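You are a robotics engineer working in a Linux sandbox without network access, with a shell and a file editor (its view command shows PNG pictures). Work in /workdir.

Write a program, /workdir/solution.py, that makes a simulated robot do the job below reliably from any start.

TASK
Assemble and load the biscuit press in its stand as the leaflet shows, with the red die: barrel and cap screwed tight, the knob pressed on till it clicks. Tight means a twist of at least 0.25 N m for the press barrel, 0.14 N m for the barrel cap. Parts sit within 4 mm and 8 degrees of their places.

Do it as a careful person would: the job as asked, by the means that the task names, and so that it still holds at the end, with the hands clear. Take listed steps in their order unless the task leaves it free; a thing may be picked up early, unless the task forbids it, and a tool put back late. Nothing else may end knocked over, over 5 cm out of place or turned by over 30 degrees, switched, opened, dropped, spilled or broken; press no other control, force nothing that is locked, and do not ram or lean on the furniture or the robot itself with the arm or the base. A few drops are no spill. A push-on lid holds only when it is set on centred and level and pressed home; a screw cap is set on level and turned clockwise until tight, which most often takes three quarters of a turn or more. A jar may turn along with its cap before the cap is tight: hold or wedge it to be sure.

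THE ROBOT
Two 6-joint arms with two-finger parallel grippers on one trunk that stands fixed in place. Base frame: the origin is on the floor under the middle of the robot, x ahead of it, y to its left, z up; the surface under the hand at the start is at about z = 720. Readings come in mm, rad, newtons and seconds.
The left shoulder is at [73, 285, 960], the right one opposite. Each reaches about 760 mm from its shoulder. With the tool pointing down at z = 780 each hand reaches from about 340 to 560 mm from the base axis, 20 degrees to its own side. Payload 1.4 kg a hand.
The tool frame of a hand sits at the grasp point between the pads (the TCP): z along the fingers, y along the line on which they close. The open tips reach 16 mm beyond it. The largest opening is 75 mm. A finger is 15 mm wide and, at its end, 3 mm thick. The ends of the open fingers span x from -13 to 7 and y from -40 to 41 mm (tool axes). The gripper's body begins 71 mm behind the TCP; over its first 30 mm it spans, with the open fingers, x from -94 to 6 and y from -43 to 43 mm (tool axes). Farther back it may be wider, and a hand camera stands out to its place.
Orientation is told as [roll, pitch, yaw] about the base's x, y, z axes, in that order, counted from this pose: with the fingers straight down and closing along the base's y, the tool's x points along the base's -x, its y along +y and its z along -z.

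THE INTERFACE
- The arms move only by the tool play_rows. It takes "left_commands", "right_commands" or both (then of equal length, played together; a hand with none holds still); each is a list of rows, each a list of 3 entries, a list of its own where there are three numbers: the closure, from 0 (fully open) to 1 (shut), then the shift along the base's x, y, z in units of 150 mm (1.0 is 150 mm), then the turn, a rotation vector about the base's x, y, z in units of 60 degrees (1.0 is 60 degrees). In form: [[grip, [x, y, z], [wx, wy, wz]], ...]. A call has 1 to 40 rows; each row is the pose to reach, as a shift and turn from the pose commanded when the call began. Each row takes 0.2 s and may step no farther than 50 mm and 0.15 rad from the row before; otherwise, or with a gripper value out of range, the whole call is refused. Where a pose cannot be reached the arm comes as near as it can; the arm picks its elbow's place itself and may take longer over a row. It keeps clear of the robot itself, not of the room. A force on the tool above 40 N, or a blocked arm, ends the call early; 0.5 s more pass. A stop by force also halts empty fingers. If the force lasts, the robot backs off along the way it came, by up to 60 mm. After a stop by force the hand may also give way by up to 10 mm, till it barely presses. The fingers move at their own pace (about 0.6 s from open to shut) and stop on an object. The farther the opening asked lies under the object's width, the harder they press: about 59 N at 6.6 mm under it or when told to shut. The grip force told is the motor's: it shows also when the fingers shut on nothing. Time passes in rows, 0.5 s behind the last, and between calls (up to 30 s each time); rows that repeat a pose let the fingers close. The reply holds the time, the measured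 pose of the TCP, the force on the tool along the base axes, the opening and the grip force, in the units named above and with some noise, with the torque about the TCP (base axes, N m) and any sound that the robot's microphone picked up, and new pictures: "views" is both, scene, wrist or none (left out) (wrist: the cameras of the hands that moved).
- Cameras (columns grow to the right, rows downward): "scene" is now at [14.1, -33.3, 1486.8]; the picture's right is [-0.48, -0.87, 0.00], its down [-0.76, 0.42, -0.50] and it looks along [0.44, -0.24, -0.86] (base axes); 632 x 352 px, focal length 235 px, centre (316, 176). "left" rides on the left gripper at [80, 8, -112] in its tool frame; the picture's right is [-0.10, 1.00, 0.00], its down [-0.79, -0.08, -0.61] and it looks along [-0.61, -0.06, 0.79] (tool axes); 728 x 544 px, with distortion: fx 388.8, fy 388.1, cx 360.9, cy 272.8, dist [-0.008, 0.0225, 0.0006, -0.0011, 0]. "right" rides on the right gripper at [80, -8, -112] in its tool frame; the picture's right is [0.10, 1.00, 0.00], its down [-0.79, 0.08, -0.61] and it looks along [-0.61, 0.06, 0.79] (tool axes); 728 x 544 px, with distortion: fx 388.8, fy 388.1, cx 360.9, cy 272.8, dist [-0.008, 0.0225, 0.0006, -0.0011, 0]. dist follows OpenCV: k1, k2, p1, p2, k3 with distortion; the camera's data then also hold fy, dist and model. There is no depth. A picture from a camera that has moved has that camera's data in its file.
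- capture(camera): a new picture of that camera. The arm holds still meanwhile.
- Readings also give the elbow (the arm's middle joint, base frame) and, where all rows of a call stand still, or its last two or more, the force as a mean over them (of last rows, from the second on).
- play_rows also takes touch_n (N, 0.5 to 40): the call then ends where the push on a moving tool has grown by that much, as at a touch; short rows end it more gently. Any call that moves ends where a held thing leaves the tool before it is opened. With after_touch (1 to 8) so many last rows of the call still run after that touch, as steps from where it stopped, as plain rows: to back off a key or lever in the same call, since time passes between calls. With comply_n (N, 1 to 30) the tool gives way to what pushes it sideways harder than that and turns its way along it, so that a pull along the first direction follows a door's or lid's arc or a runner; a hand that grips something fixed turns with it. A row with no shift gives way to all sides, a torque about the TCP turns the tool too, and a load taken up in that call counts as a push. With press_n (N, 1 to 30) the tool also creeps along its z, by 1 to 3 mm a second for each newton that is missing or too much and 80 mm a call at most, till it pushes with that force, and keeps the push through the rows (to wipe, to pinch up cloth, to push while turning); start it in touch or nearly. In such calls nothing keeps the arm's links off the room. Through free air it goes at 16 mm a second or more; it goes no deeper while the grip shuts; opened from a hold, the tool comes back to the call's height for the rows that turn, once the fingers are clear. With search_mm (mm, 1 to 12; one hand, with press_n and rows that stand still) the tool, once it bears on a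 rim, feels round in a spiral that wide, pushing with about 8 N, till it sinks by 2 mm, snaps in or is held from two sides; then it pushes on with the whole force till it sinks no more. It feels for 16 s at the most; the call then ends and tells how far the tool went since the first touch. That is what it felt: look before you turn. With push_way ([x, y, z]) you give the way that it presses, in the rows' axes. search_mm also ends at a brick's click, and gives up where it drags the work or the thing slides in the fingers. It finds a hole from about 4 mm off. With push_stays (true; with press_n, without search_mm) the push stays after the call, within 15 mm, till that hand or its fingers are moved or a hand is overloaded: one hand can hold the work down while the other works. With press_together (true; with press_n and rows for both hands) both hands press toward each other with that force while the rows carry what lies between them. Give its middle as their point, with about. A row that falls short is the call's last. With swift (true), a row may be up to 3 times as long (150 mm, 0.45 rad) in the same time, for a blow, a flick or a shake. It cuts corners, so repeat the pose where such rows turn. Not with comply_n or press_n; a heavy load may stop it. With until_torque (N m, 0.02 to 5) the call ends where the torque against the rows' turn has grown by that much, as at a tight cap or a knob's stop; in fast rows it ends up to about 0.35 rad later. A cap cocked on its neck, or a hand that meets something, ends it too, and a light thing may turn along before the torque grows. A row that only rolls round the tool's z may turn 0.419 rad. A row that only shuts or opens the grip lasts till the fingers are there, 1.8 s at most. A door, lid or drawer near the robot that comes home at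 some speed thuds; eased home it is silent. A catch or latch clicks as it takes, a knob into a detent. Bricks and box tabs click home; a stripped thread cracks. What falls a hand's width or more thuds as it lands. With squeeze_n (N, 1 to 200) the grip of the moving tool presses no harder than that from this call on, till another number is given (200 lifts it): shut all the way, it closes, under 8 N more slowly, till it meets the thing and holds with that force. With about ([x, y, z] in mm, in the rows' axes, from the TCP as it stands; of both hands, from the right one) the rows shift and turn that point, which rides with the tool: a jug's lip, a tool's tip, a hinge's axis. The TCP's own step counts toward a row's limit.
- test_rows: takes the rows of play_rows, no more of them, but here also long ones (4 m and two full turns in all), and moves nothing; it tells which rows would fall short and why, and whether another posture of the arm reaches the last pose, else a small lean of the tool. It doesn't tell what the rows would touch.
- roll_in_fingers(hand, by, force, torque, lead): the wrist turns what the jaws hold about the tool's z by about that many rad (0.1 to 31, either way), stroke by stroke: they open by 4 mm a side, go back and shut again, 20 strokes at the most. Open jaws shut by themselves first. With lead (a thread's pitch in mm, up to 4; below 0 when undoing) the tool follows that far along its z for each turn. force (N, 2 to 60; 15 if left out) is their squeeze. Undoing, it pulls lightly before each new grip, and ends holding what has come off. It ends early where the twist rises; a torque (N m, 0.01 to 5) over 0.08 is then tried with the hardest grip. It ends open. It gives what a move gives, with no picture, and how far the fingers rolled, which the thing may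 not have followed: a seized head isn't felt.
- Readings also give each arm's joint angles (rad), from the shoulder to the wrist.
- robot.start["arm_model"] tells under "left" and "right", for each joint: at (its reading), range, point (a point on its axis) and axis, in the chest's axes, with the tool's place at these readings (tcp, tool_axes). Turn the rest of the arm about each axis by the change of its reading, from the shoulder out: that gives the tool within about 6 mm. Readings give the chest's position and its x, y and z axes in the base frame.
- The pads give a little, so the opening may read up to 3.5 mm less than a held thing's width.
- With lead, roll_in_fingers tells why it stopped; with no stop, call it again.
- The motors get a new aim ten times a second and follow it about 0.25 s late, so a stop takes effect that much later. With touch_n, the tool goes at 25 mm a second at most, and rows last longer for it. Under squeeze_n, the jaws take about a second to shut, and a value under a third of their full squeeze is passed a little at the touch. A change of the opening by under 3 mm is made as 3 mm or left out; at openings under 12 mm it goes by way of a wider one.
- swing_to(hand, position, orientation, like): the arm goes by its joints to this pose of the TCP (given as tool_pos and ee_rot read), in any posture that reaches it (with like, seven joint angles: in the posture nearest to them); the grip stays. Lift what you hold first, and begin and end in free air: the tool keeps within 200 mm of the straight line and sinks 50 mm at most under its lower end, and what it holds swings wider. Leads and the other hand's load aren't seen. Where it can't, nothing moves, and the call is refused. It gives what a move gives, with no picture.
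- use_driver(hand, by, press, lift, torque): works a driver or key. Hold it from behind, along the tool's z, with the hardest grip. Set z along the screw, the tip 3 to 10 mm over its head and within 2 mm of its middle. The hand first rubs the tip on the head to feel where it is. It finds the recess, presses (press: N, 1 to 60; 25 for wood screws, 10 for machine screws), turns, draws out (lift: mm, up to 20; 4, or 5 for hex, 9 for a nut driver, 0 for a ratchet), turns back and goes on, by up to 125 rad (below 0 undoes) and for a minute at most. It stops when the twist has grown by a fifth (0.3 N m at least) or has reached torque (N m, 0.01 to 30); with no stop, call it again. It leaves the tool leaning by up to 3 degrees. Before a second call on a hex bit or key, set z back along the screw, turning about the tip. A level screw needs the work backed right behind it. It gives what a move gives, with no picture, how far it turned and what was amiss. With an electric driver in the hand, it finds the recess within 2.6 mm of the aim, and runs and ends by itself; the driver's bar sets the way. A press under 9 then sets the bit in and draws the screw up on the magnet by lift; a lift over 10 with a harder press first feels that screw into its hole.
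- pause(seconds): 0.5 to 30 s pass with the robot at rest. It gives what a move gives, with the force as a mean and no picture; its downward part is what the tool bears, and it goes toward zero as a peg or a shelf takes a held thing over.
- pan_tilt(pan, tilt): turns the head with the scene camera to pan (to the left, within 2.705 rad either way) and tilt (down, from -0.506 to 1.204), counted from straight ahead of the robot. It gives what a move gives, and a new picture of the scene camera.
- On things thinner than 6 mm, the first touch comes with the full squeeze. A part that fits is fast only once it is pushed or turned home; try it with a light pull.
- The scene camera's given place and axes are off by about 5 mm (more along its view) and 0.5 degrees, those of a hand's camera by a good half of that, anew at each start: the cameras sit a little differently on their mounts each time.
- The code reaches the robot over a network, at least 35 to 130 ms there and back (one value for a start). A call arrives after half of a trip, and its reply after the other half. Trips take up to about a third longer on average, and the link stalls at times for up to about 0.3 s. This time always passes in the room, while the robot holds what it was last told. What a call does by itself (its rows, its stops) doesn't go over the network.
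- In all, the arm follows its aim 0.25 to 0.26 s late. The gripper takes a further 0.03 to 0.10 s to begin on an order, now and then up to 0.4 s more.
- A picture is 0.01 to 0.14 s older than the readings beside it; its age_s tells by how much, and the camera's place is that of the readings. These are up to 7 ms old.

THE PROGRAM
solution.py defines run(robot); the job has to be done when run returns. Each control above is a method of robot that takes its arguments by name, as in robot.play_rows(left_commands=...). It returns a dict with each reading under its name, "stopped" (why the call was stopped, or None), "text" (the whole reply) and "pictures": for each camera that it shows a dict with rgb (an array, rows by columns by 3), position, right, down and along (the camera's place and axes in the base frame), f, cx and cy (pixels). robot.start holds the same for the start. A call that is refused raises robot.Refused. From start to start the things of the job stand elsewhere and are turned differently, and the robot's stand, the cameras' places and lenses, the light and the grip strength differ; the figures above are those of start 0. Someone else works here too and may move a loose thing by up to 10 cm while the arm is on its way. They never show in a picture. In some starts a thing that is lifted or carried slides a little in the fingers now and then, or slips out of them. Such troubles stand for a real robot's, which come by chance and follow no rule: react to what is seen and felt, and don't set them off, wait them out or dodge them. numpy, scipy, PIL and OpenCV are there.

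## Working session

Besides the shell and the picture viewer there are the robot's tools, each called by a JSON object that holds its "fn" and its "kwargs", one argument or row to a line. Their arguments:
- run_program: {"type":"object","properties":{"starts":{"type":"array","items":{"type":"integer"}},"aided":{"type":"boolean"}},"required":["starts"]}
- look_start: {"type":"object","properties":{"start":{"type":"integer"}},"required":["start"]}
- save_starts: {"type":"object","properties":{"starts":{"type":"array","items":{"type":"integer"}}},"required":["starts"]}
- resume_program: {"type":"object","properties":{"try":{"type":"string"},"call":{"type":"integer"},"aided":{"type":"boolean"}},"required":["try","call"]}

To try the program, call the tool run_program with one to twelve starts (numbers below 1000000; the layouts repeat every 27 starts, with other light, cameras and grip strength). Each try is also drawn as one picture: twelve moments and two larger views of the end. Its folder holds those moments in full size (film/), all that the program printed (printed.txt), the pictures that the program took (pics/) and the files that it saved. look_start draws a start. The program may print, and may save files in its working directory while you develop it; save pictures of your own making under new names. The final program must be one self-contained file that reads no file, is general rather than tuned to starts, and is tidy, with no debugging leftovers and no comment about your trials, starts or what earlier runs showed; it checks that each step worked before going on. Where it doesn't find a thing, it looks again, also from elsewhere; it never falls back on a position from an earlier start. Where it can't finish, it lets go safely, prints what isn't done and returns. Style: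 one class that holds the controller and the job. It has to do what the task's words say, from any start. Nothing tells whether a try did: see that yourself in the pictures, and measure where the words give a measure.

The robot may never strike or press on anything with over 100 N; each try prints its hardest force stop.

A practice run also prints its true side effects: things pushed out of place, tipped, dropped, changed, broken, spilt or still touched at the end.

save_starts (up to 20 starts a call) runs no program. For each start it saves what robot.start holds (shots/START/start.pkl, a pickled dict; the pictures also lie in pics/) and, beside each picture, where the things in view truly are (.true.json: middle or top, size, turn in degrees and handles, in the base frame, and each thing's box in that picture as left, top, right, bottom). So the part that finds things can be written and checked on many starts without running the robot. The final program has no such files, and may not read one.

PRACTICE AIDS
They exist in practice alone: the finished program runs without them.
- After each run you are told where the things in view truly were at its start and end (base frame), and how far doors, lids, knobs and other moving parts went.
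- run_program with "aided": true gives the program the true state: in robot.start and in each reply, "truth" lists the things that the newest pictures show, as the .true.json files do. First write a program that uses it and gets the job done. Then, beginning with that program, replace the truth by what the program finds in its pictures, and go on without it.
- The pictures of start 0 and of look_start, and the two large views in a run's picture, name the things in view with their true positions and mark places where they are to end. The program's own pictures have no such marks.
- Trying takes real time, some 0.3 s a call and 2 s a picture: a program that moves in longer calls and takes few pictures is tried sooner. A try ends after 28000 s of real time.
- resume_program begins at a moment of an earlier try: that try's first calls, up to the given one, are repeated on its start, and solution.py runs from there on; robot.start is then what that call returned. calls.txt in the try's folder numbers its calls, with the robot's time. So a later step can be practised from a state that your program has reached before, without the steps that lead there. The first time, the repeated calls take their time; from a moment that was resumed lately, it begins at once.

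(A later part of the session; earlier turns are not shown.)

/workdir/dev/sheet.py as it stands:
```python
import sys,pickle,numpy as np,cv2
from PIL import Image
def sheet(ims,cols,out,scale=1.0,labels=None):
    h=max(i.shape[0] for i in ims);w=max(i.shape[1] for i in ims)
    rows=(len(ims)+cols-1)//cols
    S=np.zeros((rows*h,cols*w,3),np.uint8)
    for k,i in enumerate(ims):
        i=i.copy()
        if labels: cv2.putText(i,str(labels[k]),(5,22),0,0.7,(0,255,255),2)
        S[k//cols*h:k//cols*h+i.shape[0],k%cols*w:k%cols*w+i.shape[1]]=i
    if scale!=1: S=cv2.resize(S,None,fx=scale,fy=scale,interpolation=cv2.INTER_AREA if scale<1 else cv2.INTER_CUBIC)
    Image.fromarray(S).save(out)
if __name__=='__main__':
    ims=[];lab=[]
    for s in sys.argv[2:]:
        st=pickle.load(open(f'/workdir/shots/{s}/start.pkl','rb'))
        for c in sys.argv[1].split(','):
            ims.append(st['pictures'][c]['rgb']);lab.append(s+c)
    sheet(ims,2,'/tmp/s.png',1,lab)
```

```bash
cd /workdir/dev; cat src/8_*.py src/9_*.py; cat harness.py
```

```text
    # ------------------------------------------------------------ handling

    def confirm(self, view, name, doubt):
        """Whether the newest picture shows a thing where it is believed to be, or within this further doubt."""
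        if name in view.seen and not shows(view, name):
            self.loosen(name, doubt)
            if not self.measure(view, name) or not shows(view, name):
                self.loosen(name, -doubt)
        return shows(view, name)

    def inspect(self, hand, name):
        """Take a picture and measure how a part lies in the fingers."""
        self.loosen(name, grip_doubt(self.frames[name], 1.0, 2.0))
        view = self.look(hand)
        self.confirm(view, name, grip_doubt(self.frames[name], 5, 12))
        return view

    def pick(self, name, plan):
        """Take a part as planned; False if it turns out to be elsewhere or is missed."""
        hand, part = plan.hand, JOB[name]
        grasp = inv(self.world(name)) @ plan.frame @ plan.grasp
        self.park(other_hand(hand))
        self.opening[hand] = open_width(name)
        planned = self.world(name) @ grasp
        self.travel(hand, planned @ slide(Z, -BACK_OFF))
        for back in (22, 0):
            view = self.look(hand)
            if not shows(view, name):
                self.lost.add(name)
                return False
            goal = self.world(name) @ grasp
            if self.mistaken(view, name) or pose_gap(planned, goal) > 14:
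                self.lift(hand, HOVER)
                return False
            self.tried += [goal] * (back > 0)
            self.glide(hand, goal @ slide(Z, -back), 12, touch_n=15)
        self.look(hand)
        goal = self.world(name) @ grasp
        self.settle(hand, goal, PAD, 1.2, 3)
        if not self.clasp(hand, name, part.squeeze):
            self.let_go(hand, name)
            return False
        self.take(hand, name, inv(self.world(hand)) @ goal @ inv(plan.grasp))
        return True

    def clasp(self, hand, name, squeeze):
        """Shut the fingers; tells whether they have met something as wide as the part."""
        width = self.grip(hand, 0, squeeze_n=squeeze)
        return JOB[name].width - 8 < width < JOB[name].width + 6

    def take(self, hand, name, frame):
        """Note a part as gripped at this pose in the tool, and lift it clear."""
        height = HOVER if self.parents[name] == "board" else JOB[name].entries[0] + 10 - self.height(name)
        axis = frame[:3, 2] * (1, 0, 1) / norm(frame[::2, 2])
        frame = pose(PAD) @ pose(turn=np.cross(frame[:3, 2], axis)) @ pose(-PAD) @ frame
        frame[1, 3] = 0
        self.origin, self.setbacks = self.world(name), 0
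        self.believe(name, frame, grip_doubt(frame, 1.2, 2.0), hand)
        self.lift(hand, height)
        self.inspect(hand, name)

    def release(self, hand, name):
        """Stop pushing and open the fingers."""
        self.droop[hand] = np.zeros(6)
        self.glide(hand, self.world(hand))
        self.grip(hand, open_width(name))

    def let_go(self, hand, name, parent="board"):
        """Leave a part where it is and draw the hand away."""
        if self.held(hand):
            self.attach(name, parent, spread(1.5, 1.5))
        self.release(hand, name)
        self.lift(hand, BACK_OFF)

    def choose_spot(self, hand, name, wanted):
        """Where to put a held part down: at one of the wanted poses, else at a free one, else where it lay."""
        for spots in filter(None, (wanted, self.rest_poses(name), [self.origin])):
            options = [spot @ spin(Z, turn) for spot in spots for turn in
                       (GRASP_TURNS if abs(spot[2, 2]) > 0.9 and name != "ring" else np.arange(-4, 5) * 3 * DEG)]
            tools = np.array(options) @ inv(self.frames[name])
            cost = sum(self.strain(hand, slide(Z, height) @ tools, open_width(name), 16, [name]) for height in (4, 25))
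            if np.isfinite(cost.min()):
                return options[cost.argmin()]
        raise RuntimeError(f"there is no room to put the {name} down")

    def set_down(self, hand, name, wanted=()):
        """Put a held part down."""
        spot = self.choose_spot(hand, name, wanted)
        self.travel(hand, slide(Z, 20) @ spot @ inv(self.frames[name]))
        self.inspect(hand, name)
        self.settle(hand, slide(Z, 5) @ spot @ inv(self.frames[name]), self.frames[name][:3, 3], 1.5, 3)
        self.glide(hand, slide(Z, -3) @ spot @ inv(self.frames[name]), 3)
        self.let_go(hand, name)
        self.loosen(name, self.resting_doubt(name, self.frames[name], 2, 3))
        self.look(hand)

    def fetch(self, name):
        """Take a part, and put it down again if the plan says so."""
        plan = self.plan(name)
        if self.pick(name, plan) and plan.spots:
            self.set_down(plan.hand, name, plan.spots)

    # ------------------------------------------------------------ fitting

    def height(self, name):
        """Height of a part's foot over the foot of its base."""
        return self.world(name)[2, 3] - self.world(JOB[name].base)[2, 3]

    def aligned(self, name, height, turn):
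        """The tool pose that holds a part upright over its base."""
        return self.seat(name, height) @ spin(Z, turn) @ inv(self.frames[name])

    def in_place(self, name):
        """Whether a part lies centred, level and deep enough in the press."""
        if self.parents[name] != "stand" or name == "knob" and not self.clicked:
            return False
        height = self.height(name)
        centre = carry(inv(self.seat(name, height)) @ self.world(name), MODELS[name].centre[None])[0]
        return name == "dough" or (norm(centre[:2]) < 3.5 and lean(self.world(name)) < 6 * DEG
                                   and height < JOB[name].rest + 3)

    def stand_moved(self, view):
        """Whether a picture that should show the stand shows neither it nor anything in it; it is then lost."""
        self.confirm(view, "stand", spread((3, 3, 0), (0, 0, 3)))
        fits = [fit for name, fit in view.seen.items() if "stand" in (name, self.parents.get(name))]
        if fits and not any(fit.good for fit in fits):
            self.lost.add("stand")
        return "stand" in self.lost

    def enter(self, hand, name, turn, entry):
        """Centre a part just over an opening and let it in, lifting it again while it meets the rim."""
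        part, trim = JOB[name], np.zeros(3)
        depth = min(5, entry - self.release_height(name) + 1)
        for offset in PECKS:
            self.settle(hand, pose(offset) @ self.aligned(name, entry + 4, turn), self.frames[name][:3, 3], 0.6)
            goal = pose(offset + trim) @ self.aligned(name, entry - depth, turn)
            self.glide(hand, goal, 2)
            if name in ("plunger", "knob"):
                self.bear(hand, goal, 3.0)
            if self.height(name) < entry - 0.45 * depth:
                return True
            trim -= 0.6 * ((self.world(name) - self.seat(name, 0))[:3, 3] - offset) * (1, 1, 0)
            self.glide(hand, self.aligned(name, entry + 4, turn), 3)
            self.inspect(hand, name)
        return False

    def release_height(self, name):
        """How deep a held part is lowered; one that is left to drop goes as deep as the fingertips allow."""
        part = JOB[name]
        if name not in DROPPED:
            return part.release
        tips = np.insert(TIP_CORNERS + PAD[::2], 1, 0, 1)
        return part.release + part.tip - carry(inv(self.frames[name]), tips)[:, 2].min()

    def insert(self, hand, name):
        """Put a held part into the press; False if it has to be put down and taken anew."""
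        part = JOB[name]
        turns = np.array([0, np.pi]) if name == "ring" else GRASP_TURNS
        holds = spin(Z, turns) @ inv(self.frames[name])
        brace, cost = min(((brace, self.seat_costs(hand, name, holds, brace)) for brace in self.braces(hand, name)),
                          key=lambda pair: pair[1].min())
        if not np.isfinite(cost.min()) or self.setbacks > 1:
            return False
        if brace and not self.brace(other_hand(hand), brace.hold):
            return True
        turn = turns[cost.argmin()]
        self.travel(hand, self.aligned(name, part.entries[0] + HOVER, turn))
        above = self.inspect(hand, name)
        if self.stand_moved(above):
            return True
        self.settle(hand, self.aligned(name, part.entries[0] + 7, turn), self.frames[name][:3, 3], 1.0, 2)
        fitted = ((shows(self.inspect(hand, name), name) or shows(above, name))
                  and all(self.enter(hand, name, turn, entry) for entry in part.entries)
                  and self.send_home(hand, name, self.aligned(name, self.release_height(name), turn)))
        if not fitted:
            self.glide(hand, self.aligned(name, part.entries[0] + HOVER, turn))
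            return False
        self.let_go(hand, name, "stand")
        self.check_seat(hand, name, part.rest, turn)
        return True

    def send_home(self, hand, name, goal):
        """Lower a part that has entered to where it is let go; False if the knob does not click."""
        if name == "knob":
            return self.click_on(hand)
        if name == "plunger":
            self.shove(hand, goal)
        else:
            self.glide(hand, goal, 3)
        return True

    def shove(self, hand, goal):
        """Move the tool up or down to a pose against the plunger's friction."""
        way = np.sign((self.world(hand) - goal)[2, 3])
        self.glide(hand, goal, 3)
        for force in np.arange(1.5, 11, 1.5):
            if way * (self.world(hand) - goal)[2, 3] > 0.6:
                self.bear(hand, goal, way * force)

    def click_on(self, hand):
        """Press the knob ever harder until it clicks, then lower the plunger with it; False if it does not."""
        self.sounds.clear()
        for force in np.arange(4, 36, 2.5):
            try:
                self.bear(hand, None, force)
            except InterruptedError:
                break
            if self.sounds:
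                break
        self.clicked = any(word in str(self.sounds) for word in ("click", "snap"))
        if self.clicked:
            self.believe("knob", self.frames["plunger"] @ slide(Z, JOB["knob"].seat), spread(0.5, 0.5), "stand")
            self.bear(hand)
            self.unbrace()
            self.slide_plunger(hand)
        return self.clicked

    def brace(self, hand, hold):
        """Pinch the raised plunger's rod from the side and lie on the cap, so that no push reaches the dough."""
        self.park(other_hand(hand))
        self.opening[hand] = open_width("plunger")
        self.travel(hand, slide(Z, 10) @ self.collar() @ hold @ slide(Z, -BACK_OFF))
        self.bracing = hand
        for back in (35, 0):
            self.loosen("plunger", spread((0.3, 0.3, 3), 0.3))
            if self.stand_moved(self.look(hand)):
                return False
            goal = slide(Z, 8) @ self.collar() @ hold @ slide(Z, -back)
            self.glide(hand, goal, 10)
            self.settle(hand, goal, BRACE_PAD, 1.5, 2)
        self.look(hand)
        self.settle(hand, slide(Z, 4) @ self.collar() @ hold, BRACE_PAD, 0.7)
        self.bear(hand, self.collar() @ hold, 1.5)
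        return self.clasp(hand, "plunger", 60) and self.height("plunger") > RAISED - 2

    def unbrace(self):
        """Take away the hand that holds the plunger's rod, if one does."""
        hand, self.bracing = self.bracing, None
        if hand:
            self.release(hand, "knob")
            self.glide(hand, slide(Z, 8) @ self.world(hand) @ slide(Z, -BACK_OFF))
            self.park(hand)

    def plunger_offset(self):
        """How far the plunger has to rise: clear of the dough for the knob, and back once that is on."""
        self.clicked &= self.parents["knob"] == "stand"
        if self.clicked:
            self.believe("plunger", self.frames["knob"] @ slide(Z, -JOB["knob"].seat), spread(0.3, 0.3), "stand")
        return (JOB["plunger"].seat if self.clicked else RAISED) - self.height("plunger")

    def slide_plunger(self, hand):
        """Move the gripped plunger by its offset."""
        start = self.world(hand)
        self.shove(hand, slide(Z, self.plunger_offset()) @ start)
        self.frames["plunger"] = slide(Z, (self.world(hand) - start)[2, 3]) @ self.frames["plunger"]

    def shift_plunger(self):
        """Take the plunger by its rod, or by the knob, and slide it to where it has to be."""
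        name = "knob" if self.clicked else "plunger"
        costs = {hand: self.top_costs(hand, name) for hand in SIDE if not self.held(hand)}
        hand = min(costs, key=lambda hand: costs[hand].min())
        if not np.isfinite(costs[hand].min()):
            raise RuntimeError("the plunger is out of reach")
        hold = grasps(name)[np.unravel_index(costs[hand].argmin(), costs[hand].shape)]
        self.hover(hand, name, hold)
        if self.stand_moved(self.look(hand)):
            return
        if self.reach_down(hand, name, hold, 40):
            self.slide_plunger(hand)
        self.let_go(hand, name)
        self.check_seat(hand, name, JOB[name].seat if self.clicked else self.height(name))

    def check_seat(self, hand, name, height, turn=0.0):
        """Look for a part that has been let go in the press; it counts as lost unless it shows there."""
        self.loosen("stand", spread((0.5, 0.5, 0), (0, 0, 0.5)))
        for roll in (None, 0.6, -0.6):
            expected = inv(self.world("stand")) @ self.seat(name, height) @ spin(Z, turn)
            self.believe(name, expected, spread((0.6, 0.6, 1.5), (0.5, 0.5, 1)), "stand")
            view = self.look(hand) if roll is None else self.look_at(hand, self.world(name)[:3, 3], 260, roll)
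            if view and (self.loaded(view) if name == "dough" else self.confirm(view, name, spread((1.5, 1.5, 6), 6))):
                return True
        self.lost.add(name)
        return False

    def loaded(self, view):
        """Whether the mouth of the barrel shows the colour of the dough."""
        mouth = carry(self.relative(view.camera, "barrel")[0], rings((6, 100), (13, 100)))
        return sample(view.tints["yellow"] * view.free, project(view, mouth)[None]).mean() > 100

    def hover(self, hand, name, hold):
        """Bring an open hand over a part in the press."""
        self.park(other_hand(hand))
        self.opening[hand] = open_width(name)
        self.travel(hand, self.seat(name, self.height(name) + HOVER) @ hold)

    def reach_down(self, hand, name, hold, squeeze):
        """Grip a part that is in the press."""
        goal = self.seat(name, self.height(name)) @ hold
        self.glide(hand, goal, 6)
        self.settle(hand, goal, PAD, 0.8, 3)
        return self.clasp(hand, name, squeeze)

    def screw(self, name):
        """Turn a part down its thread, stroke by stroke; True once it is tight at the bottom."""
        part, (hand, stroke) = JOB[name], self.plan_stroke(name)
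        # The motors measure a twist well only while the wrist is not bent sideways.
        straight = stroke[abs(self.aim(hand, self.seat(name, part.seat) @ stroke[:-3])[:, 4]).argmin()]
        self.hover(hand, name, stroke[0])
        snug = False
        for _ in range(int(8 * 2 * np.pi / STROKE_STEP / len(stroke))):
            if self.stand_moved(self.look(hand)):
                return False
            axis, hold = self.seat(name, self.height(name)), straight if snug else stroke[0]
            if not self.reach_down(hand, name, hold, 60 if snug else 9):
                break
            stopped = self.tighten(hand, name) if snug else self.wind(hand, axis, stroke)
            turned = bearing(inv(axis) @ self.world(hand) @ inv(hold))
            self.frames[name] = self.frames[name] @ slide(Z, -PITCH * turned / (2 * np.pi))
            self.loosen(name, spread((0.1, 0.1, 0.5), 0.1))
            self.loosen("stand", spread((0.5, 0.5, 0), (0, 0, 1)))
            self.release(hand, name)
            if snug and stopped:
                self.lift(hand, BACK_OFF)
                self.check_seat(hand, name, self.height(name))
                return self.in_place(name) and self.height(name) < (part.rest + part.seat) / 2
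            snug = not snug and (stopped or self.height(name) < part.seat + 0.5)
            back = bearing(inv(axis) @ self.world(hand) @ inv(stroke[0])) - snug * bearing(straight @ inv(stroke[0]))
            turns = spin(Z, np.linspace(-back, 0, 12))
            self.follow(hand, self.aim(hand, axis @ turns @ (straight if snug else stroke[0])), 0.8)
        self.let_go(hand, name)
        return False

    def wind(self, hand, axis, stroke):
        """Take a lightly gripped part through one stroke; True if it resists on the way."""
        angles = np.arange(2 * len(stroke) - 1) * STROKE_STEP / 2
        sink = np.minimum(3, angles / DEG) + PITCH * angles / (2 * np.pi)
        tools = axis @ slide(Z, -sink) @ spin(Z, -angles) @ stroke[0]
        return bool(self.steer(hand, tools, until_torque=0.2)["stopped"])

    def tighten(self, hand, name):
        """Twist a part ever harder while pressing the stand down; True once it stands a surely tight twist."""
        start, wanted = self.world(hand), TIGHT[name] + TWIST_MARGIN
        torque, turned, twists = wanted, 0.0, [0.0]
        for _ in range(14):
            twists.append(self.bear(hand, None, 12.0, torque)[hand + "_moment"][2])
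            before, turned = turned, bearing(self.world(hand) @ inv(start))
            if turned - before < 0.6 * DEG and np.mean(twists[-2:]) > wanted:
                return True
            if turned > 15 * DEG:
                break
            torque = min(torque + np.clip(wanted + 0.08 - twists[-1], 0, 0.15), 2.5 * wanted)
        return False

    # ------------------------------------------------------------ the job

    def recover(self, trouble):
        """After a stop: free the hands, and count what has left the fingers as lost."""
        self.note(self.robot.pause(seconds=1.5))
        self.unbrace()
        for hand in list(self.adrift):
            load = self.held(hand)
            if load and ("left the tool" in trouble or self.reply[hand + "_gripper_width"] < JOB[load].width - 8):
                self.attach(load, "board", spread(1, 1))
                self.lost.add(load)
            if not self.held(hand):
                self.grip(hand, max(self.opening[hand], min(75, self.reply[hand + "_gripper_width"] + 25)))
            self.lift(hand, BACK_OFF)

    def secure(self, name):
        """Stand a part up that any jolt could set rolling off the board; True once it is safe."""
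        self.refresh("stand", name)
        if self.parents[name] in SIDE:
            self.set_down(self.parents[name], name)
        elif precarious(name, self.frames[name]):
            self.fetch(name)
        else:
            return True
        return False

    def advance(self, name):
        """Take the next step that brings a part to its place; True once it is there and fast."""
        self.refresh("stand", JOB[name].base, name)
        hand = self.parents[name]
        if name == "knob" and abs(self.plunger_offset()) > 2:
            self.shift_plunger()
        elif hand in SIDE:
            keep = self.insert(hand, name)
            self.unbrace()
            if not keep:
                self.set_down(hand, name)
        elif self.in_place(name):
            return name not in TIGHT or self.screw(name)
        else:
            self.fetch(name)
        return False

    def persist(self, step, *args):
        """Repeat a step until it reports success, recovering from stops on the way."""
        trouble = None
        for _ in range(ATTEMPTS):
            try:
                if trouble:
                    self.recover(trouble)
                trouble = None
                if step(*args):
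                    return
            except InterruptedError as stop:
                trouble = str(stop)
        raise RuntimeError(trouble or "it failed at every attempt")

    def withdraw(self):
        """Put down what the hands still hold and take them away."""
        for hand in SIDE:
            if load := self.held(hand):
                self.set_down(hand, load)
            self.park(hand)
        return True

    def run(self):
        to_do = list(JOB)
        try:
            self.persist(self.survey)
            self.persist(self.secure, "barrel")
            while to_do:
                self.persist(self.advance, to_do[0])
                to_do.pop(0)
        except (RuntimeError, self.robot.Refused) as trouble:
            print(f"Not fitted: {', '.join(to_do)} ({trouble}).")
        try:
            self.persist(self.withdraw)
        except (RuntimeError, self.robot.Refused) as trouble:
            print(f"The hands could not be taken clear ({trouble}).")

def run(robot):
    BiscuitPress(robot).run()
# ======================= dev harness =======================
import pickle, time, copy, traceback, os
np.set_printoptions(precision=2, suppress=True, linewidth=220)
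LOGF = open('out.txt', 'w', buffering=1)
def log(*a): print(*a, file=LOGF)
def slim(r): return {**r, "pictures": {c: {a: x for a, x in p.items() if a != "rgb"} for c, p in (r.get("pictures") or {}).items()}}
class Tap:
    def __init__(s, r): s.r = r; s.start = r.start; s.Refused = r.Refused; s.calls = [('start', {}, r.start)]; s.n = 0
    def __getattr__(s, name):
        def f(**k):
            t = time.time(); r = getattr(s.r, name)(**k); s.n += 1; s.calls.append((name, k, slim(r)))
            o = {a: b for a, b in k.items() if not a.endswith('_commands') and a != 'views'}
            h = next((a[:-9] for a in k if a.endswith('_commands')), None)
            if h and (set(o) - {'touch_n'} or r.get('stopped')):
                extra = [l for l in r['text'].split('\n') if not l.startswith(('t:', 'left_', 'right_', 'chest', 'head pan', 'left joints', 'right joints', 'truth', 'views', 'picture'))]
                log('   #%d' % s.n, h, len(k[h + '_commands']), o, 'F', r[h + '_wrist_force'], 'M', r[h + '_moment'], 'w', r[h + '_gripper_width'], r[h + '_finger_force'], '|', ' '.join(extra)[:400])
            else:
                for l in r.get('text', '').split('\n'):
                    if 'sound' in l or 'heard' in l: log('   #%d' % s.n, l[:200])
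            return r
        return f
def state(b): return copy.deepcopy({k: v for k, v in b.__dict__.items() if k not in ('robot', 'reply')})
SNAPS = []
def brief(a):
    if isinstance(a, np.ndarray): return '%s<%.0f' % (a[:3, 3].round(1), lean(a) / DEG) if a.shape == (4, 4) else str(a.round(1)) if a.size < 7 else 'arr'
    if isinstance(a, (list, tuple)): return '(' + ','.join(brief(x) for x in a[:4]) + ')' if not (a and isinstance(a[0], Record)) else '%d views' % len(a)
    if isinstance(a, Record): return 'R{' + ' '.join('%s=%s' % (k, brief(v)) for k, v in a.__dict__.items() if k in ('hand', 'cost', 'tilt', 'spots', 'support')) + '}'
    return '%.2f' % a if isinstance(a, float) else str(a)
def trace(name, result=False):
    f = getattr(BiscuitPress, name, None)
    if f is None: return
    def g(b, *a, **k):
        if not result: log('#%d t%.0f %s' % (b.robot.n, b.reply['t'], name), *map(brief, a)); SNAPS.append((name, b.robot.n, a, state(b))) if name in CHECKPOINTS else None
        t = time.time(); r = f(b, *a, **k)
        if result: log('#%d t%.0f %s' % (b.robot.n, b.reply['t'], name), *map(brief, a), '->', brief(r), '%.1fs' % (time.time() - t))
        return r
    setattr(BiscuitPress, name, g)
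CHECKPOINTS = ('advance', 'survey', 'secure')
_study = BiscuitPress.study
def study(b, hand, picture, fingers=False):
    pre = state(b); SNAPS.append(('study', b.robot.n, (hand, fingers), pre))
    v = _study(b, hand, picture, fingers); SNAPS.append(('studied', b.robot.n, (hand, v.eye), state(b)))
    log('   #%d look %s' % (b.robot.n, hand), ' '.join('%s%s:%.2f/%.0f' % ('' if x.good else '!', k.replace(' die', ''), x.support, x.surprise) for k, x in v.seen.items()))
    return v
BiscuitPress.study = study
for n_ in 'survey secure advance pick insert screw set_down recover locate withdraw check_seat shift_plunger'.split(): trace(n_)
for n_ in 'find plan enter tighten wind brace click_on'.split(): trace(n_, True)
def miss(b, name):
    e = (b.world(name) @ pose(MODELS[name].centre) - b.seat(name, MODELS[name].centre[2]))[:3, 3]
    return 'xy %s h %.1f lean %.1f' % (e[:2].round(1), b.height(name), lean(b.world(name)) / DEG)
_in_place = BiscuitPress.in_place
def in_place(b, name):
    r = _in_place(b, name)
    if b.parents[name] == 'stand': log('   in_place', name, r, miss(b, name), tru(b.reply, *b.watch))
    return r
BiscuitPress.in_place = in_place
TN = {'stand': 'press stand', 'ring': 'winged nose ring', 'die': 'flower die', 'barrel': 'press barrel', 'dough': 'dough log', 'plunger': 'plunger', 'cap': 'barrel cap', 'knob': 'plunger knob'}
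def tru(r, *names):
    T = {x['name']: x for x in r.get('truth', [])}
    return ' '.join('%s[%.0f %.0f %.0f y%.0f t%.0f]' % (n[:2], *T[TN[n]]['centre'], T[TN[n]]['yaw'], T[TN[n]]['tilt']) for n in names if TN[n] in T)
BiscuitPress.watch = ('stand',)
_advance = BiscuitPress.advance
def advance(b, name):
    BiscuitPress.watch = ('stand', name) + ('plunger',) * (name == 'knob'); return _advance(b, name)
BiscuitPress.advance = advance
_bear = BiscuitPress.bear
def bear(b, hand, goal=None, force=0.0, torque=0.0):
    w0 = b.world(hand); r = _bear(b, hand, goal, force, torque); w = b.world(hand); goal = w0 if goal is None else goal
    log('      #%d bear %.1f %.2f' % (b.robot.n, force, torque), 'F', r[hand + '_wrist_force'], 'M', r[hand + '_moment'], 'off', (w - goal)[:3, 3].round(1), (twist(w @ inv(goal))[3:] / DEG).round(1), 'z %.1f' % w[2, 3], 'dyaw %.2f' % (twist(w @ inv(w0))[5] / DEG), r.get('heard') or '', tru(r, *b.watch))
    return r
BiscuitPress.bear = bear
_send = BiscuitPress.send
def send(b, hand, tools, **k):
    try: return _send(b, hand, tools, **k)
    except InterruptedError as e:
        log('   #%d STOP' % b.robot.n, e, '|', ' < '.join(f.name for f in traceback.extract_stack()[-2::-1] if f.name not in ('g', 'f', '<module>'))[:120]); raise
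BiscuitPress.send = send
def finish(b):
    for n in b.things(): log('end', n, b.parents[n], brief(b.world(n) @ pose(MODELS[n].centre)), brief(b.frames[n]))
    calls = [(n, k, {**r, 'pictures': {c: {a: x for a, x in p.items() if a != 'rgb'} for c, p in (r.get('pictures') or {}).items()}}) for n, k, r in b.robot.calls]
    pickle.dump((calls, SNAPS), open('log.pkl', 'wb'))
def job(b, until=None):
    names = list(JOB)
    if not hasattr(b, 'first'): b.persist(b.survey)
    for name in names[names.index(getattr(b, 'first', 'ring')):names.index(until) if until else None]: b.persist(b.advance, name)
def body(b):
    if hasattr(b, 'first'): job(b); b.persist(b.withdraw)
    else: b.run()
def run(robot):
    tap = Tap(robot)
    if 'RESUME' in globals():
        import base64, zlib
        tap.start, tap.n, a, st = pickle.loads(zlib.decompress(base64.b64decode(RESUME)))
        b = BiscuitPress(tap); b.__dict__.update(st); b.reply = robot.start; b.first = a[0]
        tap.calls = [('start', {}, tap.start)] + [('skip', {}, {})] * (tap.n - 1) + [('resume', {}, {**robot.start, 'pictures': {}})]
    else: b = BiscuitPress(tap)
    try: body(b)
    except Exception: log(traceback.format_exc()); print(traceback.format_exc()[-600:])
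    finally: finish(b)
```

```bash
cd /workdir/dev; sed -n 96,200p src/4_filter.py; cat rl.py lg.sh
```

```text
    def __init__(self, robot):
        self.robot = robot
        self.reply = robot.start
        self.joints = {hand: backward(hand, self.reading(hand)) for hand in SIDE}
        self.play = dict.fromkeys(SIDE, 0.0)
        self.droop = {hand: np.zeros(6) for hand in SIDE}
        self.command = {hand: self.reading(hand) for hand in SIDE}
        self.opening = {hand: robot.start[hand + "_gripper_width"] for hand in SIDE}
        self.adrift = set()         # hands whose commanded pose is known only roughly
        self.lost = set()           # things that are not where they were last seen
        self.slack = 0.0            # how much closer than usual the hands may come to other things
        self.clicked = False        # whether the knob has been heard to click
        self.bracing = None         # the hand that holds the plunger's rod from the side
        self.sounds = []
        self.tried = []             # tool poses at which parts have been gone for or a hand was stopped
        self.setbacks = 0           # stops since a part was last taken
        self.origin = None          # where that part lay
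        self.misses = dict.fromkeys(MODELS, 0)      # pictures in a row that lacked a loose thing
        links = [*range(6), "tool", "jitter", "camera"]
        names = [*product(SIDE, links), "scene", *MODELS]
        self.slots = {name: slice(6 * i, 6 * i + 6) for i, name in enumerate(names)}
        self.cov = np.zeros((6 * len(names), 6 * len(names)))
        self.frames, self.parents = {}, {}
        for hand in SIDE:
            for j in range(6):
                self.believe((hand, j), pose(), LINK_DOUBT[j])
            self.believe((hand, "tool"), pose(), spread(0.7, 0.2))
            self.believe((hand, "jitter"), pose(), spread(0.2, 0.04))
            mount = inv(self.reading(hand)) @ camera_pose(robot.start["pictures"][hand])
            self.believe((hand, "camera"), mount, spread((2, 2, 4), 0.2), hand)

    # ------------------------------------------------------------ the filter

    def believe(self, name, frame, cov, parent=None):
        """Start a frame afresh at this pose in its parent."""
        slot = self.slots[name]
        self.frames[name], self.parents[name] = frame, parent
        self.lost.discard(name)
        self.misses[name] = 0
        self.cov[slot, :] = self.cov[:, slot] = 0
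        self.cov[slot, slot] = cov

    def loosen(self, name, cov):
        self.cov[self.slots[name], self.slots[name]] += cov

    def attach(self, name, parent, cov):
        """Let a thing ride with another parent from where it is now."""
        self.believe(name, inv(self.world(parent)) @ self.world(name), cov, parent)

    def things(self):
        """The things whose places are known."""
        return [name for name in MODELS if name in self.frames and not self.lost & {name, self.parents[name]}]

    def held(self, hand):
        return next((name for name in self.things() if self.parents[name] == hand), None)

    def true_arm(self, hand, joints):
        """Bent joint angles, joint frames and tool pose of the real arm at these readings."""
        bent = joints + sag(hand, joints)
        bent[..., 0] += self.play[hand]
        frames = joint_frames(hand, bent, [self.frames[hand, j] for j in range(6)])
        return bent, frames, frames[-1] @ TOOL @ self.frames[hand, "tool"] @ self.frames[hand, "jitter"]

    def aim(self, hand, tool):
        """The joint readings at which the real tool has this pose."""
        joints = backward(hand, tool)
        for _ in range(3):
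            joints = backward(hand, tool @ inv(self.true_arm(hand, joints)[2]) @ forward(hand, joints))
        return joints

    def chain(self, name):
        """The world pose of a frame or hand, and the filter's frames it hangs on with theirs."""
        if name in SIDE:
            bent, frames, tool = self.true_arm(name, self.joints[name])
            links = [((name, j), frames[j] @ spin(JOINT_AXES[j], -bent[j] - JOINT_ZEROS[j])) for j in range(6)]
            return tool, links + [((name, "tool"), tool), ((name, "jitter"), tool)]
        base, links = self.chain(self.parents[name]) if self.parents[name] else (pose(), [])
        frame = base @ self.frames[name]
        return frame, links + [(name, frame)]

    def world(self, name):
        return self.chain(name)[0]

    def relative(self, camera, name):
        """A thing's pose in a camera's frame, and how it changes with the filter's state."""
        (eye, eye_links), (frame, links) = self.chain(camera), self.chain(name)
        slope = np.zeros((6, len(self.cov)))
        for sign, group in ((1, links), (-1, eye_links)):
            for link, link_frame in group:
                slope[:, self.slots[link]] += sign * adjoint(inv(frame) @ link_frame)
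        return inv(eye) @ frame, slope

    def measure(self, view, name, shape=None):
        """Fit a thing in the newest picture; a convincing fit corrects all that it depends on."""
        shape = shape or MODELS[name]
        if name == "dough" and self.parents[name] in SIDE:
            shape = squeezed(shape, self.frames[name][1, :3], self.reply[self.parents[name] + "_gripper_width"] + 0.5)
        guess, slope = self.relative(view.camera, name)
        cov = slope @ self.cov @ slope.T + spread(0.12, 0.12 / shape.size / DEG)
        result = fit(view, shape, guess, cov, self.occluders(view.camera, name))
        if result is None:
            return None
        result.good = result.support > GOOD_SUPPORT and result.surprise < 40
        if result.good:
            gain = self.cov @ solve(cov, slope).T
"load harness logs"
import sys,pickle,glob,time,copy;sys.path.insert(0,'/workdir/dev')
from main import *
from PIL import Image
from truths import truth
from sheet import sheet
np.set_printoptions(precision=1,suppress=True,linewidth=220)
TN={'stand':'press stand','ring':'winged nose ring','die':'flower die','green die':'clover die','yellow die':'ring die','barrel':'press barrel','dough':'dough log','plunger':'plunger','cap':'barrel cap','knob':'plunger knob','board':'white prep board'}
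def dirs(n,s='*'): return sorted(glob.glob(f'/workdir/runs/{int(n):03d}_start{s}'),key=lambda d:int(d.split('start')[-1]))
class Run:
    def __init__(s,d,start=None):
        if start is not None: d=dirs(d,start)[0]
        s.d=d;s.start=int(d.split('start')[-1].split('_')[0]);s.calls,s.snaps=pickle.load(open(d+'/log.pkl','rb'))
        s.files=sorted((f for f in glob.glob(d+'/pics/*.png') if not f.split('/')[-1].startswith('000')),key=lambda f:int(f.split('/')[-1].split('_')[0]))
        s.pn={};k=0
        for i,c in enumerate(s.calls):
            for cam in (c[2]['pictures'] if i else ()): s.pn[i,cam]=s.files[k];assert s.files[k].endswith(cam+'.png');k+=1
    def pic(s,n,cam): return {**s.calls[n][2]['pictures'][cam],'rgb':np.array(Image.open(s.pn[n,cam]).convert('RGB'))}
    def bot(s,n,kind='study'):
        k,n,a,st=[x for x in s.snaps if x[0]==kind and x[1]==n][0];b=BiscuitPress.__new__(BiscuitPress);b.__dict__.update(copy.deepcopy(st));b.reply=s.calls[n][2];b.views=[];return b,a
    def looks(s): return [(x[1],x[2][0]) for x in s.snaps if x[0]=='study']
    def restudy(s,n):
        b,(h,f)=s.bot(n);v=b.study(h,s.pic(n,h),f);return b,v
def overlay(b,v,rgb,names=None,crop=None):
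    im=(255*(rgb/255.)**0.8).astype(np.uint8);eye=b.world('board')@v.eye
    for n in names or b.things():
        p,_=sight(v,MODELS[n],inv(eye)@b.world(n),b.occluders(v.camera,n));r=v.seen.get(n)
        for u in project(v,carry(inv(eye)@b.world(n),p))[::1]: cv2.circle(im,tuple((u*16).round().astype(int)),10,(0,220,0) if r is None or r.good else (255,0,255),-1,cv2.LINE_AA,4)
    return np.ascontiguousarray(im[::-1,::-1])
def show(run,ns,cols=2,over=True,scale=1.0):
    ims=[]
    for n in ns:
        b,(h,eye)=run.bot(n,'studied');b0,v=run.restudy(n);v.eye=eye;rgb=run.pic(n,h)['rgb']
        ims.append(overlay(b,v,rgb) if over else np.ascontiguousarray(rgb[::-1,::-1]))
    sheet(ims,cols,'/tmp/s.png',scale,ns)
def terr(b,s,n):
    T=truth(s%27);B=T['white prep board'];Bp=pose([*B['centre'][:2],730],Z*B['yaw']*DEG)
    f=inv(b.world('board'))@b.world(n);sk=carry(f,MODELS[n].skin);c=carry(f,MODELS[n].centre[None])[0]
    return c-carry(inv(Bp),np.array([T[TN[n]]['centre']]))[0],lean(f)/DEG-T[TN[n]]['tilt']
#!/bin/bash
# lg.sh run start [from-pattern] [to-pattern]
f=$(ls -d /workdir/runs/$(printf %03d $1)_start$2/out.txt | tail -1)
awk -v a="${3:-advance ring}" -v b="${4:-^end }" '$0~a{f=1} f&&$0~b{exit} f' $f | grep -v '^  File\|^    [a-z].*[(=]\|^ *[~^]' | grep -v "${X:-touch_n.*| $\|settle}" | sed -E 's/ (green|yellow|board):[0-9.]+\/[0-9]+//g; s/; the commanded pose is now the measured one//; s/stopped in row/STOP row/' | cut -c1-${W:-260}
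```

```bash
cd /workdir/dev; W=200 ./lg.sh 25 1 26 50; echo ------; W=230 ./lg.sh 25 18 700 760
```

```text
#49 t136 plan ring -> R{hand=right cost=7.73 spots=([ 382.3 -126.3  730. ]<0,[ 382.3 -126.3  730. ]<0,[ 382.3 -126.3  730. ]<0,[440.9 -64.8 730. ]<0)} 27.9s
#49 t136 pick ring R{hand=right cost=7.73 spots=([ 382.3 -126.3  730. ]<0,[ 382.3 -126.3  730. ]<0,[ 382.3 -126.3  730. ]<0,[440.9 -64.8 730. ]<0)}
   #51 look right stand:0.60/2 dough:0.94/4 cap:0.66/2 !ring:0.05/4 plunger:0.77/2
#51 t166 advance ring
#51 t166 locate ring
   #54 look right stand:0.64/1 knob:0.93/0 cap:0.81/1 plunger:0.68/1
   #56 look right knob:0.88/2 cap:0.48/0 plunger:0.73/1
#56 t180 find ring 2 views 0.55 -> False 10.2s
   #59 look left stand:0.75/1 die:0.93/1 knob:0.81/1 dough:0.93/2 cap:0.73/2 !barrel:0.24/11
   #61 look left stand:0.73/1 die:0.93/1 dough:0.91/2 cap:0.75/2 !barrel:0.17/26 plunger:0.68/1
   #63 look left stand:0.87/1 die:0.82/0 dough:0.97/0 !barrel:0.12/17
   #66 look right stand:0.82/2 die:0.95/0 dough:0.89/0 cap:0.88/3 !barrel:0.17/5
   #68 look right stand:0.82/3 die:0.96/1 knob:0.83/1 cap:0.73/1 !barrel:0.12/16 plunger:0.75/0
   #70 look right knob:0.85/0 plunger:0.71/0
#70 t215 find ring 8 views 0.40 -> True 29.0s
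#70 t215 locate barrel
   #73 look left stand:0.65/7 die:0.94/0 knob:0.85/1 dough:0.89/1 cap:0.87/1 ring:0.66/0
   #75 look left stand:0.64/2 die:0.93/1 dough:0.94/1 cap:0.72/1 ring:0.72/1 plunger:0.64/0
#75 t254 find barrel 2 views 0.55 -> False 4.7s
   #77 look left stand:0.74/2 die:0.93/0 knob:0.81/0 dough:0.93/1 cap:0.72/0 ring:0.66/1
   #79 look left stand:0.71/2 die:0.96/1 dough:0.91/0 cap:0.76/0 ring:0.68/0 plunger:0.60/0
   #81 look left stand:0.87/1 die:0.83/0 dough:1.00/0 ring:0.67/0
   #84 look right stand:0.82/2 die:0.93/0 dough:0.86/0 cap:0.83/1 ring:0.55/1
   #86 look right stand:0.82/3 die:0.98/0 knob:0.82/0 cap:0.72/0 ring:0.56/3 plunger:0.76/0
   #88 look right knob:0.85/0 plunger:0.77/0
#88 t279 find barrel 8 views 0.40 -> True 12.8s
#88 t279 plan ring -> R{hand=right cost=2.07 spots=()} 0.4s
#88 t279 pick ring R{hand=right cost=2.07 spots=()}
   #90 look right stand:0.68/2 die:0.91/0 dough:0.90/1 ring:0.66/1
   #92 look right stand:0.71/3 die:0.71/0 dough:0.86/1 ring:0.70/1
   #94 look right stand:0.81/1 die:0.62/0 dough:0.81/1 ring:0.71/2
   #96 right 1 {'squeeze_n': 60} F [0.1, 0.8, -0.2] M [-0.01, -0.01, 0.02] w 56.9 51.6 | 
   #98 look right stand:0.72/2 die:0.91/0 dough:0.88/0 ring:0.77/0
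#98 t312 advance ring
#98 t312 insert right ring
   #100 look right stand:0.40/5 die:0.96/0 dough:0.86/1 ring:0.72/1
   #103 look right stand:0.49/3 die:0.92/2 dough:0.88/7 ring:0.63/1
#106 t328 enter right ring 0.00 28 -> True 7.5s
#110 t332 check_seat right ring 16 0.00
   #111 look right stand:0.46/3 die:0.97/0 dough:0.88/0 ring:0.70/1
#111 t333 advance ring
   in_place ring True xy [ 0.1 -0.4] h 16.4 lean 0.3 st[296 -8 744 y-167 t0] ri[296 -8 758 y12 t0]
#111 t333 advance die
#111 t333 plan die -> R{hand=left cost=2.03 spots=()} 0.4s
#111 t333 pick die R{hand=left cost=2.03 spots=()}
   #114 look left die:0.93/1 dough:0.87/2
   #116 look left !die:0.02/0 dough:0.95/3
#116 t346 advance die
#116 t346 locate die
   #119 look left stand:0.78/4 dough:0.80/2 ring:0.76/4
   #121 look left stand:0.43/2 dough:0.85/2 cap:0.73/4 !barrel:0.13/20 ring:0.51/2
#121 t356 find die 2 views 0.55 -> True 0.4s
#121 t356 plan die -> R{hand=left cost=1.77 spots=()} 0.4s
#121 t356 pick die R{hand=left cost=1.77 spots=()}
   #123 look left stand:0.68/1 die:0.94/1 knob:0.55/0 dough:0.70/1 ring:0.58/1
   #125 look left stand:0.67/1 die:0.98/0 dough:0.40/0
   #127 look left stand:0.73/2 die:0.92/0
   #129 left 1 {'squeeze_n': 20} F [-2.7, 1.5, 0.6] M [-0.06, -0.04, 0.03] w 46.1 19.9 | 
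   #131 look left stand:0.64/6 die:0.90/0
#131 t373 advance die
#131 t373 insert left die
   #133 look left stand:0.63/6 die:0.91/0 dough:0.95/7 cap:0.78/4 barrel:0.75/4 ring:0.77/1
   #136 look left stand:0.56/2 die:0.87/1 dough:0.95/3 cap:0.79/1 barrel:0.82/3 ring:0.79/1
#139 t389 enter left die 2.09 24.30 -> True 7.0s
#143 t394 check_seat left die 5 2.09
   #144 look left stand:0.68/5 die:0.65/3 dough:0.92/1 cap:0.72/1 !barrel:0.30/5 ring:0.53/1
#144 t394 advance die
   in_place die True xy [0.2 0.8] h 2.8 lean 0.2 st[296 -8 744 y-167 t0] di[296 -7 754 y-125 t0]
#144 t394 advance barrel
#144 t394 plan barrel -> R{hand=right cost=12.98 spots=([346.9 -92.4 756.8]<90)} 7.5s
#144 t394 pick barrel R{hand=right cost=12.98 spots=([346.9 -92.4 756.8]<90)}
   #147 look right cap:0.65/1 !barrel:0.05/0 plunger:0.71/2
#147 t410 advance barrel
#147 t410 locate barrel
------
#700 t1563 check_seat left plunger 87.67
   #701 look left cap:0.93/3 plunger:0.54/0
#701 t1564 advance knob
#701 t1564 insert right knob
   #703 look left cap:0.69/5 barrel:0.69/3 plunger:0.42/0
   #707 look left cap:0.72/1 barrel:0.72/1 plunger:0.37/0
   #711 look left cap:0.80/1 barrel:0.81/0 !plunger:0.34/0
      #716 bear 1.5 0.00 F [-0.1, -0.1, 2.2] M [0.03, 0.01, -0.02] off [-0.5 -0.8  0.2] [ 0.2  0.3 -0.1] z 873.4 dyaw -0.38  st[478 -75 744 y-120 t0] kn[284 -370 989 y57 t22] pl[478 -75 870 y-67 t1]
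   #717 left 1 {'squeeze_n': 60} F [0.7, 0.9, 2.1] M [0.02, -0.01, -0.03] w 8.8 55.2 | 
#717 t1595 brace left [-3.4 12.6  6.9]<95 -> True 38.5s
   #719 look right !yellow:0.06/1 knob:0.71/0 cap:0.83/3 barrel:1.00/1 plunger:0.50/1
   #721 look right !yellow:0.05/0 knob:0.75/0 cap:0.79/1 barrel:0.75/1 plunger:0.67/0
      #727 bear 3.0 0.00 F [0.6, 0.6, 0.5] M [-0.01, 0.0, -0.03] off [-2.9 -0.9 -3.9] [-0.4  0.9 -0.2] z 930.3 dyaw 0.05  st[478 -75 744 y-120 t0] kn[475 -76 917 y103 t1] pl[478 -75 870 y-67 t0]
#727 t1617 enter right knob 2.88 66.30 -> True 34.7s
      #728 bear 4.0 0.00 F [-0.4, 0.0, 1.3] M [-0.01, -0.05, 0.01] off [ 1.4  0.8 -3. ] [-0.  -0.2  0. ] z 927.3 dyaw 0.05  st[478 -75 744 y-120 t0] kn[477 -75 914 y103 t0] pl[478 -75 870 y-67 t0]
      #729 bear 6.5 0.00 F [-0.1, 0.1, 2.6] M [0.03, -0.04, 0.0] off [ 0.7 -0.2 -7.1] [-0.2  0.1 -0.2] z 920.2 dyaw -0.15  st[478 -75 744 y-120 t0] kn[478 -75 908 y103 t0] pl[478 -75 870 y-67 t0]
      #730 bear 9.0 0.00 F [1.5, 0.1, 7.9] M [-0.03, 0.09, 0.01] off [ 0.4 -0.1 -1.5] [ 0. -0.  0.] z 918.7 dyaw 0.03  st[478 -75 744 y-120 t0] kn[479 -75 907 y103 t0] pl[478 -75 870 y-67 t0]
      #731 bear 11.5 0.00 F [1.2, -0.2, 10.6] M [0.0, 0.08, -0.03] off [-0.3  0.2 -0.7] [0.1 0.1 0. ] z 918.0 dyaw 0.04  st[478 -75 744 y-120 t0] kn[479 -75 907 y103 t0] pl[478 -75 870 y-67 t0]
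      #732 bear 14.0 0.00 F [1.5, 1.4, 12.4] M [0.01, 0.12, -0.01] off [-0.7 -0.3 -0.8] [-0.1  0.1  0.1] z 917.3 dyaw 0.07  st[478 -75 744 y-120 t0] kn[479 -75 907 y103 t0] pl[478 -75 870 y-67 t0]
      #733 bear 16.5 0.00 F [0.1, -0.3, 14.9] M [-0.02, 0.11, 0.0] off [-0.6 -0.3 -1. ] [ 0.1  0.2 -0. ] z 916.3 dyaw -0.02  st[478 -75 744 y-120 t0] kn[479 -75 907 y103 t0] pl[478 -75 869 y-67 t0]
      #734 bear 19.0 0.00 F [1.4, -0.5, 17.8] M [0.03, 0.16, -0.02] off [-0.6  0.1 -0.8] [-0.1  0.2  0.1] z 915.5 dyaw 0.11  st[478 -75 744 y-120 t0] kn[479 -75 907 y103 t0] pl[478 -75 869 y-67 t0]
      #735 bear 21.5 0.00 F [0.4, 0.9, 18.6] M [0.02, 0.04, 0.0] off [-0.7 -0.3 -0.9] [-0. -0. -0.] z 914.6 dyaw -0.01  st[478 -75 744 y-120 t0] kn[479 -75 907 y103 t0] pl[478 -75 869 y-67 t0]
      #736 bear 24.0 0.00 F [3.5, 1.9, 22.1] M [0.03, 0.09, 0.09] off [-1.4 -0.  -1.8] [-0.2  0.4 -0. ] z 912.8 dyaw -0.01  st[478 -75 744 y-120 t0] kn[479 -75 907 y103 t1] pl[478 -75 869 y-67 t1]
      #737 bear 26.5 0.00 F [2.7, -1.2, 25.0] M [0.07, 0.07, 0.02] off [-0.2 -0.1 -1.2] [0.  0.2 0.1] z 911.6 dyaw 0.07  st[478 -75 744 y-120 t0] kn[479 -75 907 y103 t1] pl[478 -75 869 y-67 t1]
   #738 STOP right hand out of reach, approached as far as the arm can | bear < bear < click_on < send_home < insert < advance < advance < persist < run < body < run < _run_code < _run_module_a
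#738 t1636 click_on right -> False 55.8s
#743 t1648 set_down right knob
   #744 right 24 {} F [0.0, 0.8, -0.8] M [0.0, 0.08, 0.02] w 34.3 54.8 | stops so far: 1, the hardest at 54 N STOP row 22 (right hand): the force on the tool passed its limit at 54 N (the readings are from after the stop)
   #744 STOP STOP row 22 (right hand): the force on the tool passed its limit at 54 N (the readings are from after the stop) | follow < travel < set_down < advance < advance < persist < run < body < run < _run_code < _run_module_a
#744 t1653 recover STOP row 22 (right hand): the force on the tool passed its limit at 54 N (the readings are from after the stop)
#746 t1657 advance knob
#746 t1657 insert right knob
#746 t1657 set_down right knob
   #749 look right !stand:0.14/2 !yellow:0.15/0 !knob:0.21/2 !ring:0.14/0
   #757 look right !stand:0.09/1 !board:0.11/0 !green:0.25/1 !yellow:0.25/5 !knob:0.04/11 !barrel:0.09/0 !ring:0.03/0
#757 t1677 advance knob
#757 t1677 locate stand
```

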